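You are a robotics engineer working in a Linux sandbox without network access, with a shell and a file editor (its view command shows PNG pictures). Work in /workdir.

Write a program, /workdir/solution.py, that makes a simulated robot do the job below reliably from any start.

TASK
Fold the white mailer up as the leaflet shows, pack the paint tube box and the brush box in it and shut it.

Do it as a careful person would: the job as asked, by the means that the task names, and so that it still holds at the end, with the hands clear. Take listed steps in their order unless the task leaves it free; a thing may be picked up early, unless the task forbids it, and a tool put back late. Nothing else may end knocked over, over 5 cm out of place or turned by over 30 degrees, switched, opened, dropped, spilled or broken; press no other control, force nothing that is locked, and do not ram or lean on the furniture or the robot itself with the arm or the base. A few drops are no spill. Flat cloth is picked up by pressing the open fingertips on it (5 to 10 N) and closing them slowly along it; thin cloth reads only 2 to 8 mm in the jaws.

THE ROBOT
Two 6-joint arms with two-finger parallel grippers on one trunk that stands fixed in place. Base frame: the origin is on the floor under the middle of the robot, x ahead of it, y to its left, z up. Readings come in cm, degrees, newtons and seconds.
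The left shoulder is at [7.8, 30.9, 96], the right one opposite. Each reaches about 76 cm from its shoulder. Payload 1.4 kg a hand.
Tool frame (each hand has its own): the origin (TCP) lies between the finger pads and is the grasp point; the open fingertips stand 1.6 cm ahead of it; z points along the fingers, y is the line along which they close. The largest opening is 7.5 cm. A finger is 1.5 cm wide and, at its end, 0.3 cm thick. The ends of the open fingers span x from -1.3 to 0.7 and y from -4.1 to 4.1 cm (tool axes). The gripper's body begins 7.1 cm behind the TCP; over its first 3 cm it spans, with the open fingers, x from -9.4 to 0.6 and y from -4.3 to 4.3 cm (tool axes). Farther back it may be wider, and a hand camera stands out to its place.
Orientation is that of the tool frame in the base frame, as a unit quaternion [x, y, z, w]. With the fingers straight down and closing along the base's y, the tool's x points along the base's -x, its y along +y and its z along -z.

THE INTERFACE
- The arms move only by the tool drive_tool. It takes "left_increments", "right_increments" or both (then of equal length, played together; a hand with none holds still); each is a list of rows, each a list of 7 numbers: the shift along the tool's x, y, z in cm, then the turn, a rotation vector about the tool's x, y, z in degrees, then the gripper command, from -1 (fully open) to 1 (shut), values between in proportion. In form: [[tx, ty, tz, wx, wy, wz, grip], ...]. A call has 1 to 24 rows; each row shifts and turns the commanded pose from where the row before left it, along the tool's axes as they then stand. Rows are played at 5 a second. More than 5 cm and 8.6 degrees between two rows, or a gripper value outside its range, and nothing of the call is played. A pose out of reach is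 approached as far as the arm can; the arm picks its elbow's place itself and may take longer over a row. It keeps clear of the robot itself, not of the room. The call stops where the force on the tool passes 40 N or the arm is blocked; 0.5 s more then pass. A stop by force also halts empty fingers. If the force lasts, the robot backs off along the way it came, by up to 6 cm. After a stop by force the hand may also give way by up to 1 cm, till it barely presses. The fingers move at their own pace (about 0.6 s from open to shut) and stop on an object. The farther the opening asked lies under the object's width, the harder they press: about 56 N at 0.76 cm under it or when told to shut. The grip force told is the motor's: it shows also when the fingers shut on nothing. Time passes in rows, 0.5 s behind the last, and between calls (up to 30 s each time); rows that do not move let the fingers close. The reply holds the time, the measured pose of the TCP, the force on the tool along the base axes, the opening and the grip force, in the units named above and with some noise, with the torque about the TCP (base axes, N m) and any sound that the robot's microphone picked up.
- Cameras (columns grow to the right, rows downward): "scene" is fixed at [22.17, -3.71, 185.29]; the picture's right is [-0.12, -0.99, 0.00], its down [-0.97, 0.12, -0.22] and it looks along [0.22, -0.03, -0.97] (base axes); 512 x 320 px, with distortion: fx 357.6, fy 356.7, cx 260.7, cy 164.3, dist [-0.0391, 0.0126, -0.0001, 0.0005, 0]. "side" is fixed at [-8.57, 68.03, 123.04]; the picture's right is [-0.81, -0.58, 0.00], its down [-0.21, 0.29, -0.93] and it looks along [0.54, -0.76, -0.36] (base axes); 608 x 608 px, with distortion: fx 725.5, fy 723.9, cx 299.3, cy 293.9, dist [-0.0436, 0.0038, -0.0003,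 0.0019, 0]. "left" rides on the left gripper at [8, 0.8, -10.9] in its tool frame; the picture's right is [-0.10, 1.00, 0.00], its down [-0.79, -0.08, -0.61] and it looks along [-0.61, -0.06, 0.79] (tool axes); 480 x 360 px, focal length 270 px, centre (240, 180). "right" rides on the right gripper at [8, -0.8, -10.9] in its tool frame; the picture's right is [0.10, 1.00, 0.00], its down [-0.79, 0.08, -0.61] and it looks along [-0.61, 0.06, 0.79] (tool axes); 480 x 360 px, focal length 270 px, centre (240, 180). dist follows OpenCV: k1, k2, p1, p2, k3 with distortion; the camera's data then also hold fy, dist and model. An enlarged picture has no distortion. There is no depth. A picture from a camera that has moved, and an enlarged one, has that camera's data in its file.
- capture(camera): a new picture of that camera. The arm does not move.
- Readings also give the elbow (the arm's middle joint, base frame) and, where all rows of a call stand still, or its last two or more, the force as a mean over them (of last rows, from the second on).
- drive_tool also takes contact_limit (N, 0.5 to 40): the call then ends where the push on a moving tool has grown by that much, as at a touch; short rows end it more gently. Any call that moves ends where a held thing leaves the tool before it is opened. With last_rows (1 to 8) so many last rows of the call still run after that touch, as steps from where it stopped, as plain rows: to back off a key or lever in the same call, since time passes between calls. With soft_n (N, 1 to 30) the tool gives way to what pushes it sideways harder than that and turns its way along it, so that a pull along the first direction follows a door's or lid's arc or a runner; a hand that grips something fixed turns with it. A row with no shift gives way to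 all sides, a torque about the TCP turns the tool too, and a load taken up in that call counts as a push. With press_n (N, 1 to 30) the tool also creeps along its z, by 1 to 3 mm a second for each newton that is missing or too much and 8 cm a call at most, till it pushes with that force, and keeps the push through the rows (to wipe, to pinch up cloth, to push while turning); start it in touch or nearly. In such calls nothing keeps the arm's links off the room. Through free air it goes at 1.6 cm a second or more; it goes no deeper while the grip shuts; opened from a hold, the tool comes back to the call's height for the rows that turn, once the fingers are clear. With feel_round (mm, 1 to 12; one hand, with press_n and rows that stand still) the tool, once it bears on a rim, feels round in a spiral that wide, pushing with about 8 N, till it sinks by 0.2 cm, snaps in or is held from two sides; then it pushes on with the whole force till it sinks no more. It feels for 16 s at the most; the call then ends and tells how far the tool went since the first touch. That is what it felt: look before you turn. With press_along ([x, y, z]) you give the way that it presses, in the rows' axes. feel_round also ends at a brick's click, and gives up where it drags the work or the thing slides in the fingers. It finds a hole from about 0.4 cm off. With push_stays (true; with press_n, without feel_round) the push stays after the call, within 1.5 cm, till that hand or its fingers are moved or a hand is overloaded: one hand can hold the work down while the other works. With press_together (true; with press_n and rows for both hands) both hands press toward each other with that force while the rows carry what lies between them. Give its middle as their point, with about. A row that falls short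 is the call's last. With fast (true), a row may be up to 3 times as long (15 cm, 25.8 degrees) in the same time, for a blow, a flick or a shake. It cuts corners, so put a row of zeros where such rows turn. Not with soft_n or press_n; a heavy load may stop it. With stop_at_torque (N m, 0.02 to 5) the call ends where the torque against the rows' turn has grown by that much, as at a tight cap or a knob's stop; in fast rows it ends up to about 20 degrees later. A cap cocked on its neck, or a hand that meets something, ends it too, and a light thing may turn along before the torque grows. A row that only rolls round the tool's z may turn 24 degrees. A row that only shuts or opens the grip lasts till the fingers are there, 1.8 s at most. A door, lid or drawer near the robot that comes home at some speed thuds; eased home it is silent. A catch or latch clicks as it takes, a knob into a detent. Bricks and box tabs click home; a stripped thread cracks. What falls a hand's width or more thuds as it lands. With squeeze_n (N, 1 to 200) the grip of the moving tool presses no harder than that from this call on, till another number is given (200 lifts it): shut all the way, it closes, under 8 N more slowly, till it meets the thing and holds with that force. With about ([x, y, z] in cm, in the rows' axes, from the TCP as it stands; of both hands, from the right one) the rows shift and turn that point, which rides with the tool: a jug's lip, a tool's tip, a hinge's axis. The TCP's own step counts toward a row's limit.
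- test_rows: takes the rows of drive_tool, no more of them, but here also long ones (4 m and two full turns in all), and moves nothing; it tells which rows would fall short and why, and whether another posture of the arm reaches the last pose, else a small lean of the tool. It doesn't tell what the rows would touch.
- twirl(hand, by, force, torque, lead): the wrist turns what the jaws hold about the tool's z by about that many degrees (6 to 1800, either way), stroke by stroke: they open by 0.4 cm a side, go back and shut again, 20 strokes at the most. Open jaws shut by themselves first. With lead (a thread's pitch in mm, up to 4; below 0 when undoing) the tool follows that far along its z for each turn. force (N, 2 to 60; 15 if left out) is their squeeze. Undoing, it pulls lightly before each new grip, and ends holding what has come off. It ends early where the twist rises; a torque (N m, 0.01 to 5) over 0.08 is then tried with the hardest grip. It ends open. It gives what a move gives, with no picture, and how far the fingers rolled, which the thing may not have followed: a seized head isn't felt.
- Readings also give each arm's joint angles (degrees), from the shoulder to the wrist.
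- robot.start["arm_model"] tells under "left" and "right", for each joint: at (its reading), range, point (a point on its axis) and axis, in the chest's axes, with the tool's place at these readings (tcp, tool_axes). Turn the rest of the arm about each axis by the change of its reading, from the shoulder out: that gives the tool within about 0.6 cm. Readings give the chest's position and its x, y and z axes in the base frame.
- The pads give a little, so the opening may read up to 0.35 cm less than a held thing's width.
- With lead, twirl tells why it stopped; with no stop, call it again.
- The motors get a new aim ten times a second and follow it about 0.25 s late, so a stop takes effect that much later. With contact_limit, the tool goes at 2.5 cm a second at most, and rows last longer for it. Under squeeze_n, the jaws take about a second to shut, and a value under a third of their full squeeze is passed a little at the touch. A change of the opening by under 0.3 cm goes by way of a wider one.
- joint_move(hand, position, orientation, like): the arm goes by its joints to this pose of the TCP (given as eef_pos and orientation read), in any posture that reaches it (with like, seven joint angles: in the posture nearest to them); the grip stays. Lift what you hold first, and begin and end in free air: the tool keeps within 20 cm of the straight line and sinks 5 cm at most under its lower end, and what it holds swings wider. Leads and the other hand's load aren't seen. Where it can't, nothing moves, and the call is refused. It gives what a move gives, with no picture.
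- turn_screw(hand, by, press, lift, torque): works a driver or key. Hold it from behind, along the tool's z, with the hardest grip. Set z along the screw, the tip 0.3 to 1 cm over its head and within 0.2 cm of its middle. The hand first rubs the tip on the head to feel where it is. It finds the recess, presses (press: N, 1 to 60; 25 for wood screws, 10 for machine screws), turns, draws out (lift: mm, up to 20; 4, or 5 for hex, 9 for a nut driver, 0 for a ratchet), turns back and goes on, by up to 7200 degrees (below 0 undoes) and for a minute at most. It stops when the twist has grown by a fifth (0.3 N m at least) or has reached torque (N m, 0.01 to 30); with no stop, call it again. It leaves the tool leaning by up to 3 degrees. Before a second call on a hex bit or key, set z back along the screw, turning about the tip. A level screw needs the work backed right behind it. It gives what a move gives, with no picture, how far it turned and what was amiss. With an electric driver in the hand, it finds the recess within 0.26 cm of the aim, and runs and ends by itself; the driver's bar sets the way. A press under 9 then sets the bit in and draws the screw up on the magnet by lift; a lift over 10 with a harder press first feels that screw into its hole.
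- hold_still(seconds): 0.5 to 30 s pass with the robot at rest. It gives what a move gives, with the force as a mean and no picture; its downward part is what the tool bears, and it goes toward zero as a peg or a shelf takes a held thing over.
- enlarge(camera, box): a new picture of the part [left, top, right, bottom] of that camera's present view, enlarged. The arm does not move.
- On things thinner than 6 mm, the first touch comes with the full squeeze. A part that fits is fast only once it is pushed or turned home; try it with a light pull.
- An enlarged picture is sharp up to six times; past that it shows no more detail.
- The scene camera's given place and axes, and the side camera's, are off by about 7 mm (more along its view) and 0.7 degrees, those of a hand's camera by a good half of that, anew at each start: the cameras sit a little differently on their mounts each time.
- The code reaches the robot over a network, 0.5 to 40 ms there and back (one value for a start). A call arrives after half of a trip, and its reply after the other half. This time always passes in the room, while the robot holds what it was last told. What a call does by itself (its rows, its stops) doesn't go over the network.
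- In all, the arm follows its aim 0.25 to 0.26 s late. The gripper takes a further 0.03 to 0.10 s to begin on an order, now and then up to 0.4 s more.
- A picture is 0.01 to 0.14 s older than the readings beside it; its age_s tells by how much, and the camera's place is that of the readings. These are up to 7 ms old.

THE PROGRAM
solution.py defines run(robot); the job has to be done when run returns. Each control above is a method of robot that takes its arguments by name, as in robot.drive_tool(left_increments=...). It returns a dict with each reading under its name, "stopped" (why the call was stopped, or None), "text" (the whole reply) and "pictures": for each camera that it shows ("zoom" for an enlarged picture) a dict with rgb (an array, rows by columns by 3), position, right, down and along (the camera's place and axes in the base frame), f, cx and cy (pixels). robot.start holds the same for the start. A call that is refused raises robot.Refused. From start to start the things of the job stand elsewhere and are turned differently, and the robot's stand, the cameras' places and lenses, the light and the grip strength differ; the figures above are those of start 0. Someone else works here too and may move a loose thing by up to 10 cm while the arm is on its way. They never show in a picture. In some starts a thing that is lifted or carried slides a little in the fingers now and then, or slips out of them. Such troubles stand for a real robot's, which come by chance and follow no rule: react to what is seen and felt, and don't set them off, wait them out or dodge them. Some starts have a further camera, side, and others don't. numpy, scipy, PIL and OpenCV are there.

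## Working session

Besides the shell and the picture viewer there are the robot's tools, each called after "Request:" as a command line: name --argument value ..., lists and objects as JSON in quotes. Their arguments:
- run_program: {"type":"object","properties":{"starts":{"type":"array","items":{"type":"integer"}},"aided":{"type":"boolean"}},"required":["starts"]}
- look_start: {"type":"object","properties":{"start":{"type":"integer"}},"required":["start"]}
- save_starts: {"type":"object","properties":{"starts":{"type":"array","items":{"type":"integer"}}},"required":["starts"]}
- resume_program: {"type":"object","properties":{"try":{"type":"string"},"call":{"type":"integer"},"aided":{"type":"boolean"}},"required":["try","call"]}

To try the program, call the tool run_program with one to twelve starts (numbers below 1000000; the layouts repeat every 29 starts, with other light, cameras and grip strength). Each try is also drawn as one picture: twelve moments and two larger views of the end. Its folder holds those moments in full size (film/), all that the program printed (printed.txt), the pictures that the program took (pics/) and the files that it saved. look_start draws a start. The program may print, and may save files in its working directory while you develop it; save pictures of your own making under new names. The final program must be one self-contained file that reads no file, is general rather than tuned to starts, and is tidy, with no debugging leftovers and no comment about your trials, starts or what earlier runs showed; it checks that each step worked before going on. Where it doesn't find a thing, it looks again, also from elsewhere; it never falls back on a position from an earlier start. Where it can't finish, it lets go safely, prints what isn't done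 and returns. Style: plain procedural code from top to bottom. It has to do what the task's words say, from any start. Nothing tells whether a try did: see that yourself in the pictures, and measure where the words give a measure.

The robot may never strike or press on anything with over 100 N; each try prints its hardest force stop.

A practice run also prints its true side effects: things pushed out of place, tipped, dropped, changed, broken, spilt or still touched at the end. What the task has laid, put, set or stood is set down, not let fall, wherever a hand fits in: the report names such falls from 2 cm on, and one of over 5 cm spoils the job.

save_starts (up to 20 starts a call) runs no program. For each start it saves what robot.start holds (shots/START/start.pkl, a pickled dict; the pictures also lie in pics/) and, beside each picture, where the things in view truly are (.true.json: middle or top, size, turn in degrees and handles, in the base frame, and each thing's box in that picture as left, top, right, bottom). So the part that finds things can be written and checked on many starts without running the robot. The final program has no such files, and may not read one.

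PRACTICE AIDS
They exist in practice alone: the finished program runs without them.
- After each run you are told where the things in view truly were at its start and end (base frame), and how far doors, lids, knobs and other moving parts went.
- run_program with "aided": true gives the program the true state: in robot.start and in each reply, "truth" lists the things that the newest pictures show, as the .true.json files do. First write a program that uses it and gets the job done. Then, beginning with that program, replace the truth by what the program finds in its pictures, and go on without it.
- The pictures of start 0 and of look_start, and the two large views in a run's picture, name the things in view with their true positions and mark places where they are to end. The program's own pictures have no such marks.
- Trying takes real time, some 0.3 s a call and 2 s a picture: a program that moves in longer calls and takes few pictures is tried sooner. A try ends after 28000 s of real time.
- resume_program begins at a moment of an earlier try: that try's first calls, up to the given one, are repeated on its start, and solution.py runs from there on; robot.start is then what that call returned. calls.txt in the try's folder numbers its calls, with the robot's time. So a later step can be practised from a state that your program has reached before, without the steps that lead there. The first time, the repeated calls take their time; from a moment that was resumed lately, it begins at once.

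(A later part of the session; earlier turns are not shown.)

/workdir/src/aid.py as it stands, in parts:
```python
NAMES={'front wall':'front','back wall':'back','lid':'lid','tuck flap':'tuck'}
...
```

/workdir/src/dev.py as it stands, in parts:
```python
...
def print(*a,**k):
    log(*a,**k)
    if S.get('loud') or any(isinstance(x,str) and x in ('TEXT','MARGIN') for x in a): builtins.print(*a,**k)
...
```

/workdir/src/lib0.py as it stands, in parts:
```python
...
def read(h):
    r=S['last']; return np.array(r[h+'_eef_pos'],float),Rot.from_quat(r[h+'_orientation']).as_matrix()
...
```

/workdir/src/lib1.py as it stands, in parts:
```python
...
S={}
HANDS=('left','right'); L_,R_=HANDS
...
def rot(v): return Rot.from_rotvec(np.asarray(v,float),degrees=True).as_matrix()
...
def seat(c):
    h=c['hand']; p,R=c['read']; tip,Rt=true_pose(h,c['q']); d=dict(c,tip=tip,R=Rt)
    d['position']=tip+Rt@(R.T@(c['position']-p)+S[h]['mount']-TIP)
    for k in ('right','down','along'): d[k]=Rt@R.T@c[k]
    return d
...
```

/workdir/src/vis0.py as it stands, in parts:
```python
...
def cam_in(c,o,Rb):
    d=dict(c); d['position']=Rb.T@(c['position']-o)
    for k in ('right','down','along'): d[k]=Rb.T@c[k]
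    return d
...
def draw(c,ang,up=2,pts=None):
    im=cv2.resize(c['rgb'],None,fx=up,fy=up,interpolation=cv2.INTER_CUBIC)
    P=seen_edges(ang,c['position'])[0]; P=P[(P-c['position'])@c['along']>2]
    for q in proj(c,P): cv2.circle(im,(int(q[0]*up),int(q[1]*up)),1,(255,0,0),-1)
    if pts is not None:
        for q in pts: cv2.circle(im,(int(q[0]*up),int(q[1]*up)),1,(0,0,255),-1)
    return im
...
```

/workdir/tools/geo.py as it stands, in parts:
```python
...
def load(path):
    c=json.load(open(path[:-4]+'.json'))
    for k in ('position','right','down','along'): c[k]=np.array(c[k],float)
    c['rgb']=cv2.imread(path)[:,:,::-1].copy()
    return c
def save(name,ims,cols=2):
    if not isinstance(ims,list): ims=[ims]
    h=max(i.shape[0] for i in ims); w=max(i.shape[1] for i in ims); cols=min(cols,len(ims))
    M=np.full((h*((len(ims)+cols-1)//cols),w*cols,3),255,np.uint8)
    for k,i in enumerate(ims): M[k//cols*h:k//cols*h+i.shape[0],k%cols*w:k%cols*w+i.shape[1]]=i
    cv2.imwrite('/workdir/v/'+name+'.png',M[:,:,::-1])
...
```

Request:
resume_program --try "047_start0" --call 196 --aided true

```text
start 0: the program crashed; ended at 333 s after 2 calls; force stops 0; side effects: none; picture: runs/048_start0/film.png
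truly, at the start (base frame, cm): white mailer middle [41.1, -4.9, 74.1], turned -91.0 degrees; paint tube box middle [55.9, -25.3, 76.0], turned -133.0 degrees; white mailer inside top [41.5, -4.9, 74.3], turned -91.0 degrees; brush box middle [56.6, 11.4, 75.5], turned -61.0 degrees; white mailer right inner wall middle [40.9, -21.2, 74.1], turned to 0.0 degrees (shut 90.0, open 0.0); white mailer left inner wall middle [41.3, 11.4, 74.1], turned to -0.0 degrees (shut 90.0, open 0.0); white mailer left wall top middle [41.2, 8.7, 74.1], turned to -0.0 degrees (shut 90.0, open 0.0); white mailer right wall top middle [40.9, -18.5, 74.1], turned to -0.0 degrees (shut 90.0, open 0.0)
truly, at the end (base frame, cm): white mailer middle [40.2, 10.0, 78.2], turned -153.0 degrees; paint tube box middle [36.8, -0.2, 76.3], turned -92.0 degrees; white mailer inside top [40.3, 9.7, 77.9], turned -153.0 degrees; brush box middle [50.0, 30.3, 74.6], turned -36.0 degrees; white mailer right lid wing middle [37.2, -3.7, 74.2], turned to -0.0 degrees (shut 90.0, open 0.0); white mailer tuck flap middle [48.0, -5.3, 74.2], turned to 0.2 degrees (shut 90.0, open 0.0); white mailer lid middle [45.1, 0.4, 74.2], turned to 0.1 degrees (shut 90.0, open 0.0); white mailer right back ear middle [33.3, 1.9, 74.2], turned to 0.6 degrees (shut 90.0, open 0.0); white mailer right front ear middle [31.5, 5.3, 83.5], turned to -6.9 degrees (shut 90.0, open 0.0); white mailer right inner wall middle [26.0, 2.0, 78.5], turned to 10.2 degrees (shut 90.0, open 0.0); white mailer right wall top middle [28.1, 3.7, 78.3], turned to 3.2 degrees (shut 90.0, open 0.0); white mailer right outer wall middle [30.6, 5.0, 78.2], turned to 0.6 degrees (shut 90.0, open 0.0); white mailer back wall middle [42.1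, 6.3, 74.2], turned to 66.8 degrees (shut 90.0, open 0.0); white mailer front wall middle [40.4, 9.6, 83.3], turned to 87.1 degrees (shut 90.0, open 0.0); white mailer left front ear middle [49.1, 14.1, 83.1], turned to 7.0 degrees (shut 90.0, open 0.0); white mailer left outer wall middle [49.8, 15.0, 78.2], turned to 0.3 degrees (shut 90.0, open 0.0)
truly, parts that move: white mailer right inner wall turns from 90 (shut) to 0 (open) degrees: 0 at the start, 0 to 26.1 on the way, 10.2 at the end; white mailer left inner wall turns from 90 (shut) to 0 (open) degrees: -0 at the start, -1 to 5.2 on the way, -0.7 at the end; white mailer left wall top turns from 90 (shut) to 0 (open) degrees: -0 at the start, -0.1 to 32.8 on the way, 27 at the end; white mailer right wall top turns from 90 (shut) to 0 (open) degrees: -0 at the start, -0 to 16.1 on the way, 3.2 at the end; white mailer right front ear turns from 90 (shut) to 0 (open) degrees: -0 at the start, -17.9 to 0.3 on the way, -6.9 at the end; white mailer right outer wall turns from 90 (shut) to 0 (open) degrees: -0 at the start, -1.5 to 5.3 on the way, 0.6 at the end; white mailer front wall turns from 90 (shut) to 0 (open) degrees: 0 at the start, 0 to 144.5 on the way, 87.1 at the end; white mailer left front ear turns from 90 (shut) to 0 (open) degrees: -0 at the start, -17.9 to 12.1 on the way, 7 at the end
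Traceback (most recent call last):
  File "solution.py", line 564, in run
    f(); checkpoint(f.__name__)
    ~^^
  File "solution.py", line 545, in x1
    measure('resumed','lid','back','front'); print([(t['name'],tob(np.array(t['centre'])),t.get('tilt')) for t in S['tr'] if t['name'].endswith('box')])
    ~~~~~~~^^^^^^^^^^^^^^^^^^^^^^^^^^^^^^^^
  File "solution.py", line 323, in measure
    C=gather((*HANDS,'scene'),S['box'][0]+S['box'][1]@[3,0,3]); dump(tag,C,free=free); truth(tag); true_box()
  File "solution.py", line 314, in gather
    if c=='scene': S['cam_scene']=S['robot'].start['pictures']['scene'] if 'cam_scene' not in S else S['cam_scene']; C[c]=zoom('scene',centre,rad)
                                  ~~~~~~~~~~~~~~~~~~~~~~~~~~~~^^^^^^^^^
KeyError: 'scene'
```

```bash
cd /workdir; for s in 2 7 11 13; do echo "#### $s"; sed -n '/== park/,$p' runs/047_start$s/log.txt | cut -c1-170 | grep -v -e ' down [lr]' -e '^==' ; done
```

```text
#### 2
scoop side -1 {'right': -3, 'left': 12}
27 flat  @48.6 7.9 74.1 y-21 t0
31 in l tip [ 1.5 17.1  0.2] err [-0.1 -0.1 -0.1] F [2 3 0] g 3.09
31 in r tip [  1.6 -16.8   0.3] err [-0.   0.5  0. ] F [ 0 -2  1] g 3.06
34 scooped r tip [  2.1 -14.3   1. ] err [0.  0.2 0.5] F [0 0 1] g 0.0
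TEXT SCOOP MISSED
40 flat  @48.4 7.6 74.2 y-22 t0
44 in l tip [ 1.4 17.   0.2] err [-0.3 -0.2 -0.1] F [0 2 0] g 3.08
44 in r tip [  1.7 -16.9   0.2] err [ 0.1  0.4 -0. ] F [ 0 -3 -1] g 3.01
47 scooped r tip [  2.3 -14.1   1.2] err [0.3 0.3 0.7] F [0 1 1] g 0.22
51 held Rin=19 Rout=3 Rtop=18 @48.2 8.0 74.2 y-23 t1
57 down Rin=16 Rout=8 Rtop=15 @41.0 -2.1 74.3 y0 t1
65 free back=13 @41.0 -2.1 74.1 y0 t0
69 gripped r tip [ 4.3 -1.6 11.4] err [-0.1 -0.1  0.1] F [1 1 0] g 0.21
72 gripped back=87 lid=4 @40.9 -2.1 74.2 y0 t0
79 fold r tip [-3.9 -1.2  7.5] err [0.6 0.4 1.5] F [-5 -3 13] g 0.19
81 fold back=141 lid=-4 Rbe=-10 Rtop=6 @41.9 -1.5 74.1 y1 t0
87 station back=86 @42.5 -9.1 74.2 y-10 t0
87 station r tip [ 4.9 -1.9 10.8] err [-0.5 -0.5 -0.6] F [ 1  0 12] g 0.21
90 front l tip [-5.9  2.7  3.4] err [ 0.7 -0.3  1.1] F [-1  1  2] g 0.22
95 creased back=86 front=43 @42.3 -9.4 74.2 y-10 t0
(92 r4.2 T4)(99 r3.8 T5)(109 r3.7 T5)(121 r3.6 T5)(134 r3.6 T6)(139 r3.5 T7)(141 r3.4 T8)(143 r3.4 T9)(144 r3.4 T10)
107 over back=91 front=146 Lfe=-21 @42.5 -9.5 74.1 y-11 t0
111 front back=91 front=87 Lfe=-9 @42.5 -9.5 74.2 y-10 t0
115 pinched l tip [-4.5  5.6  2.5] err [-0.1  0.2 -0.1] F [2 0 0] g 0.48
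119 fearL back=90 front=82 Lfe=92 @42.5 -9.6 74.2 y-10 t0
123 pinched l tip [3.6 5.8 2.1] err [-0.7  0.4 -0.5] F [-2  2  0] g 0.42
127 bearL back=86 front=82 Lbe=94 Lfe=92 @42.2 -9.7 74.2 y-9 t0
133 under back=88 front=82 Lbe=94 Lfe=92 Lin=4 Lout=6 Ltop=4 @41.9 -10.2 74.1 y-10 t0
137 pinched l tip [2.  6.6 4.9] err [ 2.  -1.4  2.5] F [ 0 -1  5] g 0.96
138 dragged l tip [1.7 6.6 4.3] err [ 1.7 -1.4  2.9] F [-5  2 18] g 1.05
140 TEXT ['heard: click']
140 dragged l tip [0.2 6.8 2. ] err [ 0.2 -1.2  0.6] F [ 1 -2 11] g 0.96
141 TEXT ['stopped in row 2 (left hand): the force on the tool passed its limit at 40 N (the readings are from after the stop); the commanded pose is now the measured one
#### 7
scoop side 1 {'left': -3, 'right': -15}
27 flat  @28.4 5.0 74.1 y-18 t0
31 in l tip [ 1.6 17.4  0.4] err [-0.   0.1  0.2] F [0 4 4] g 3.08
31 in r tip [  1.7 -17.    0.6] err [0.1 0.2 0.2] F [ 0 -3  3] g 3.07
34 scooped l tip [ 3.1 14.9  1.5] err [1.  0.4 1. ] F [-1  1  4] g 0.21
38 held Lin=30 Ltop=8 @28.0 4.4 74.2 y-19 t0
39 TEXT ["left hand out of reach, approached as far as the arm can: row 3 (row 3: the arm would meet the robot's body; short by 1.2 cm and 3.0 degrees)"]
45 down Lin=29 Ltop=10 @26.6 2.6 74.2 y-9 t0
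53 free back=15 @26.6 2.7 74.1 y-8 t0
57 gripped l tip [ 5.1  1.9 10.9] err [ 0.7  0.4 -0.4] F [ 1 -1  0] g 0.23
65 gripped back=83 lid=6 @36.0 1.1 74.1 y-6 t0
72 fold l tip [-2.4  2.2  6.9] err [1.8 0.1 1.2] F [-3  3 14] g 0.23
74 fold back=143 Lbe=-14 Lin=14 lid=-5 @37.0 0.3 74.1 y-17 t0
80 station back=87 @39.3 8.2 74.2 y2 t0
80 station l tip [ 4.8  2.6 10.5] err [ 1.2 -1.  -0.4] F [-1 -1 14] g 0.2
83 front r tip [-5.9 -2.9  3. ] err [0.6 0.1 0.7] F [ 0 -1  2] g 0.67
88 creased back=86 front=47 @40.2 7.5 74.2 y-3 t0
(99 r4.2 T3)(104 r3.6 T4)(114 r3.6 T5)(130 r3.6 T5)(140 r3.9 T5)(142 r3.2 T6)(143 r3.2 T7)(144 r3.2 T8)
99 over back=84 front=140 Lfe=-8 lid=3 Rfe=-8 @40.9 7.5 74.1 y-8 t0
103 front back=84 front=84 lid=3 @40.9 7.5 74.2 y-8 t0
107 pinched r tip [-4.8 -6.9  1.8] err [-0.3 -1.5 -0.9] F [ 0 -4  2] g 0.26
111 fearR back=84 front=79 lid=4 Rfe=93 @41.6 7.9 74.2 y-14 t0
MARGIN right -13.917105418021265 [ 16.8  43.3 117.7  -6.4  52.8 131.9]
113 TEXT ['right hand out of reach, approached as far as the arm can: row 12 (row 12: joint 6 at its end (1 is at the shoulder); short by 0.5 cm and 7.0 degrees)']
MARGIN right -24.042406505812295 [ 26.1  43.7 117.7 -12.5  56.8 142. ]
114 TEXT ['right hand out of reach, approached as far as the arm can: row 3 (row 3: joint 6 at its end (1 is at the shoulder); short by 0.7 cm and 0.0 degrees)']
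MARGIN right -23.835264005577557 [ 25.3  44.5 115.9 -11.   56.5 141.2]
115 pinched r tip [  4.3 -15.7   7. ] err [ -0.1 -10.3   4.4] F [-1  0  1] g 0.01
MARGIN right -23.475830193960576 [ 13.2  31.3 127.3  -1.5  51.4 127.7]
119 bearR back=78 front=79 lid=5 @41.8 7.9 74.3 y-18 t1
MARGIN left -21.853355020377563 [  13.1   78.    12.9  109.5   35.4 -100.1]
MARGIN right -3.1339839630070827 [ 11.   36.4 154.1 -56.2  57.9  51.6]
120 TEXT ['left hand out of reach, approached as far as the arm can: row 14 (row 14: joint 4 at its end (1 is at the shoulder); short by 0.9 cm and 5.0 degrees)']
MARGIN left -0.47100442682985033 [  12.4   49.8   69.5   68.5   34.2 -101.9]
125 under back=74 front=79 Lout=3 lid=54 Rfe=93 @42.9 6.4 75.8 y-26 t23
MARGIN left 0.9869804579923596 [  15.    62.7   45.7   86.7   35.3 -110.8]
129 pinched r tip [  1.7 -19.   10.8] err [  1.7 -11.1   8.4] F [0 0 0] g 0.0
130 dragged r tip [  0.5 -22.3   6.6] err [  0.5 -14.3   5.2] F [-1  0  1] g 0.0
132 dragged r tip [  0.6 -22.3   6.6] err [  0.6 -14.4   5.2] F [1 0 1] g 0.0
134 dragged r tip [  0.5 -22.3   6.7] err [  0.5 -14.3   5.3] F [0 0 1] g 0.0
137 no click back=56 front=82 lid=104 Rfe=93 Rout=3 @43.8 6.1 78.4 y-31 t57
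#### 11
scoop side 1 {'left': -3, 'right': -3}
27 flat  @40.1 12.0 74.1 y-22 t0
31 in l tip [ 1.9 17.2  0.4] err [ 0.2 -0.   0.1] F [2 3 1] g 3.06
31 in r tip [  1.6 -17.1   0.3] err [-0.   0.2  0.1] F [-2 -3  2] g 3.07
34 scooped l tip [ 2.9 15.3  1.7] err [0.8 0.8 1.2] F [1 1 4] g 0.2
38 held Lin=29 Ltop=10 @39.6 11.7 74.1 y-23 t0
45 down Lin=28 Ltop=9 @37.6 1.7 74.2 y-1 t0
53 free back=15 @37.6 1.7 74.1 y-1 t0
57 gripped l tip [ 4.5  2.  11.4] err [0.1 0.5 0. ] F [0 1 1] g 0.0
#### 13
scoop side -1 {'right': -3, 'left': -3}
27 flat  @43.4 -4.2 74.1 y7 t0
31 in l tip [ 1.7 17.1  0.4] err [ 0.  -0.2  0.1] F [-1  3  0] g 3.06
31 in r tip [  1.7 -17.2   0.4] err [0.  0.1 0.2] F [-2 -3  0] g 2.97
34 scooped r tip [  2.9 -15.    1.4] err [ 0.8 -0.5  0.9] F [ 0 -1  4] g 0.2
38 held Rin=28 Rtop=11 @43.0 -3.7 74.1 y8 t0
44 down Rin=26 Rtop=10 @37.8 -1.7 74.2 y0 t0
52 free back=14 @37.8 -1.7 74.1 y0 t0
56 gripped r tip [ 4.5 -1.6 11.3] err [ 0.1 -0.1 -0. ] F [0 0 1] g 0.23
59 gripped back=88 lid=2 @37.7 -1.8 74.2 y0 t0
66 fold r tip [-3.4 -1.3  7.3] err [1.  0.2 1.3] F [-4 -2 13] g 0.22
68 fold back=141 lid=-5 Rbe=-11 Rin=13 @38.6 -1.2 74.1 y1 t0
74 station back=86 @41.5 -8.9 74.2 y-9 t0
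74 station r tip [ 5.  -2.1 10.9] err [-0.2 -0.4 -0.4] F [ 0  0 12] g 0.23
77 front l tip [-6.1  2.8  3.3] err [ 0.5 -0.2  1. ] F [1 1 2] g 0.41
82 creased back=84 front=42 lid=3 @40.8 -9.0 74.2 y-8 t0
(93 r4.2 T4)(101 r3.9 T4)(111 r4.0 T5)(124 r3.8 T5)(135 r3.7 T5)(139 r3.6 T7)(141 r3.6 T8)(143 r3.6 T9)(144 r3.6 T10)
94 over back=89 front=147 Lfe=-24 @40.9 -9.0 74.1 y-8 t0
98 front back=89 front=88 Lfe=-10 @40.9 -9.0 74.1 y-8 t0
102 pinched l tip [-4.7  5.6  2.5] err [-0.3  0.2 -0.1] F [ 1 -1 -1] g 0.01
106 fearL back=91 front=88 Lfe=18 lid=-3 @41.7 -9.2 74.2 y-9 t0
110 pinched l tip [4.1 6.  2.4] err [-0.2  0.6 -0.3] F [-1  2  0] g 0.48
114 bearL back=86 front=88 Lbe=94 Lfe=18 @41.5 -9.3 74.2 y-8 t0
120 under back=86 front=84 Lbe=94 Lfe=18 Lin=6 Lout=6 Ltop=6 lid=3 @41.0 -9.6 74.2 y-8 t0
124 pinched l tip [0.2 7.9 2.5] err [ 0.2 -0.1  0.1] F [-1 -2  0] g 0.16
125 dragged l tip [-0.5  7.9  1.7] err [-0.5 -0.1  0.3] F [-2  0 13] g 0.26
127 dragged l tip [-1.4  8.6  0.6] err [-1.4  0.6 -0.8] F [-1 -1 10] g 0.0
129 dragged l tip [-1.3  8.6  0.6] err [-1.3  0.6 -0.8] F [-1  0 12] g 0.0
132 no click back=92 front=71 Lbe=88 Lfe=18 Ltop=35 @40.9 -9.7 74.2 y-8 t0
```

```bash
cd /workdir; cat > tools/dv.py <<'E'
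exec(open('/workdir/tools/geo.py').read())
exec(open('/workdir/src/aid.py').read().split('def packed')[0])
def ld(path):
    D=pickle.load(open(path,'rb'))
    for c in list(D['C'].values())+([D['scene']] if 'scene' in D else []): c['rgb']=cv2.imdecode(c['rgb'],1)
    for h in HANDS: S[h]=dict(D['hands'][h])
    t=[t for t in D['truth'] if t['name']=='white mailer']
    D['tbox']=(np.array([*t[0]['centre'][:2],74]),rot([0,0,t[0]['yaw']+90])) if t else D['box']
    D['tang']=dict(D['ang'],**{NAMES[t['name'][13:]]:t['now'] for t in D['truth'] if t['name'][13:] in NAMES and 'now' in t})
    return D
if __name__=='__main__':
    ims=[]
    for a in sys.argv[2:]:
        run,tag=a.split(':'); D=ld(sorted(glob.glob(f'/workdir/runs/{run}/d*{tag}*.pkl'))[0])
        for n,c in D['C'].items():
            c=seat(c) if 'hand' in c else c
            im=draw(cam_in(c,*D['tbox']),D['tang'],1); ims.append(cv2.resize(im,(480,int(480*im.shape[0]/im.shape[1]))))
    save(sys.argv[1],ims,3)
E
python3 tools/dv.py a 047_start13:098_front 047_start13:fearL 047_start11:free
```

```text
(no output)
```

View /workdir/v/a.png

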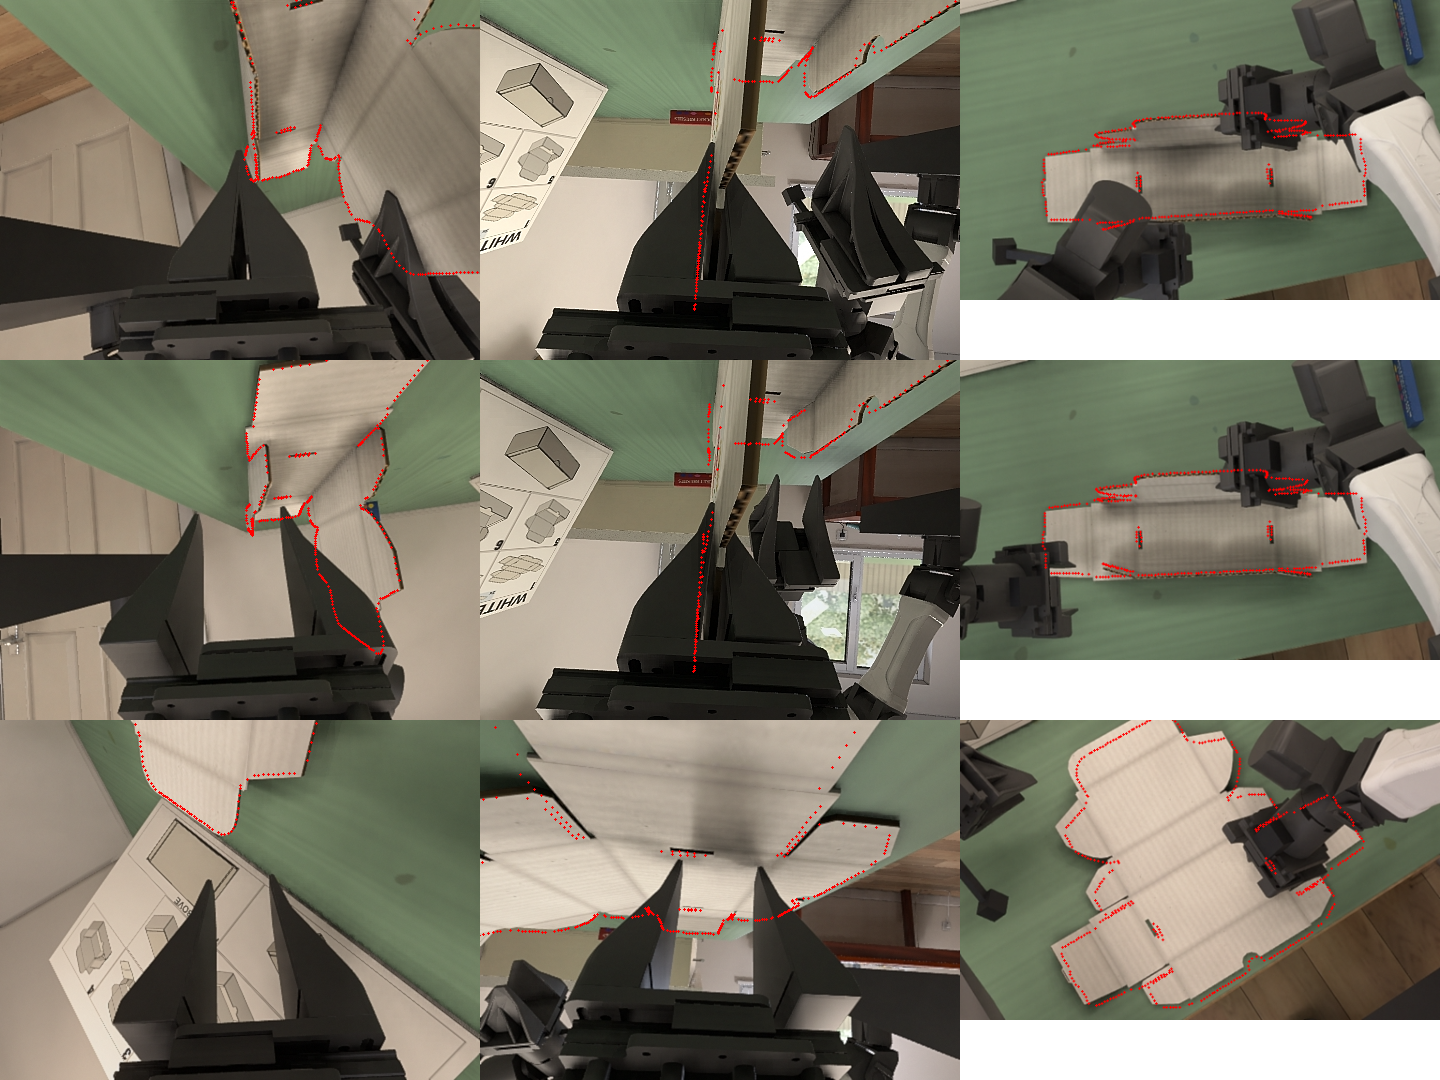

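```bash
cd /workdir; python3 - <<'E'
import json
L=json.load(open('tools/leaf.json'))
for n in range(20):
    T={t['name']:t for t in json.load(open(f'shots/{n}/pics/000_scene.true.json'))['things']}
    m=T['white mailer']; print(n,m['centre'][:2],m['yaw']+90,[round(x) for x in L.get(str(n),[])],T.get('paint tube box',{}).get('centre'),T.get('brush box',{}).get('centre'))
E
```

```text
0 [41.1, -4.9] -1.0 [74, -22, 70, 20] [55.9, -25.3, 76.0] [56.6, 11.4, 75.5]
1 [46.3, 4.8] 1.0 [74, -10, 71, 32] [60.0, -15.5, 76.0] [59.7, 21.8, 75.5]
2 [48.6, 7.9] -21.0 [10, -68, 10, 68] [59.6, -8.8, 76.0] [48.8, 35.7, 75.5]
3 [46.5, 9.5] -12.0 [76, -17, 72, 25] [61.1, -14.5, 76.0] [62.3, 25.2, 75.5]
4 [32.0, 8.4] 10.0 [60, -5, 66, 37] [50.8, -8.7, 76.0] [40.5, 28.4, 75.5]
5 [37.4, 7.3] 2.0 [64, -14, 60, 28] [51.8, -10.6, 76.0] [51.3, 28.3, 75.5]
6 [45.8, -4.6] 23.0 [71, -19, 74, 24] [63.4, -13.4, 76.0] [42.8, 20.2, 75.5]
7 [28.4, 5.0] -18.0 [54, -14, 65, 27] [43.0, -14.7, 76.0] [42.1, 26.5, 75.5]
8 [31.9, -2.1] -20.0 [70, -35, 61, 6] [48.9, -19.6, 76.0] [49.1, 18.2, 75.5]
9 [42.7, 1.8] 8.0 [75, -27, 70, 14] [52.6, -16.9, 76.0] [59.4, 22.3, 75.5]
10 [37.7, -2.8] 1.0 [63, -26, 69, 16] [50.1, -22.7, 76.0] [56.2, 17.6, 75.5]
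11 [40.1, 12.0] -22.0 [68, -14, 70, 29] [55.3, -7.1, 76.0] [61.0, 30.0, 75.5]
12 [36.7, 13.3] -27.0 [61, -15, 64, 27] [50.5, -6.3, 76.0] [52.7, 33.7, 75.5]
13 [43.4, -4.2] 7.0 [68, -25, 66, 17] [49.8, -25.2, 76.0] [56.5, 20.3, 75.5]
14 [29.6, 8.1] -10.0 [53, -10, 59, 33] [43.0, -16.4, 76.0] [43.7, 27.4, 75.5]
15 [49.0, 3.8] 1.0 [79, -17, 71, 23] [65.3, -13.3, 76.0] [56.9, 25.9, 75.5]
16 [46.7, 13.9] -18.0 [78, -10, 74, 31] [63.0, -9.7, 76.0] [63.8, 34.2, 75.5]
17 [38.4, 11.6] 1.0 [63, -20, 70, 22] [47.6, -16.1, 76.0] [54.3, 28.0, 75.5]
18 [33.4, 14.0] -27.0 [62, 1, 65, 40] [56.4, -4.9, 76.0] [54.0, 27.9, 75.5]
19 [42.1, -0.9] 21.0 [79, -24, 70, 18] [58.7, -20.3, 76.0] [64.0, 23.7, 75.5]
```

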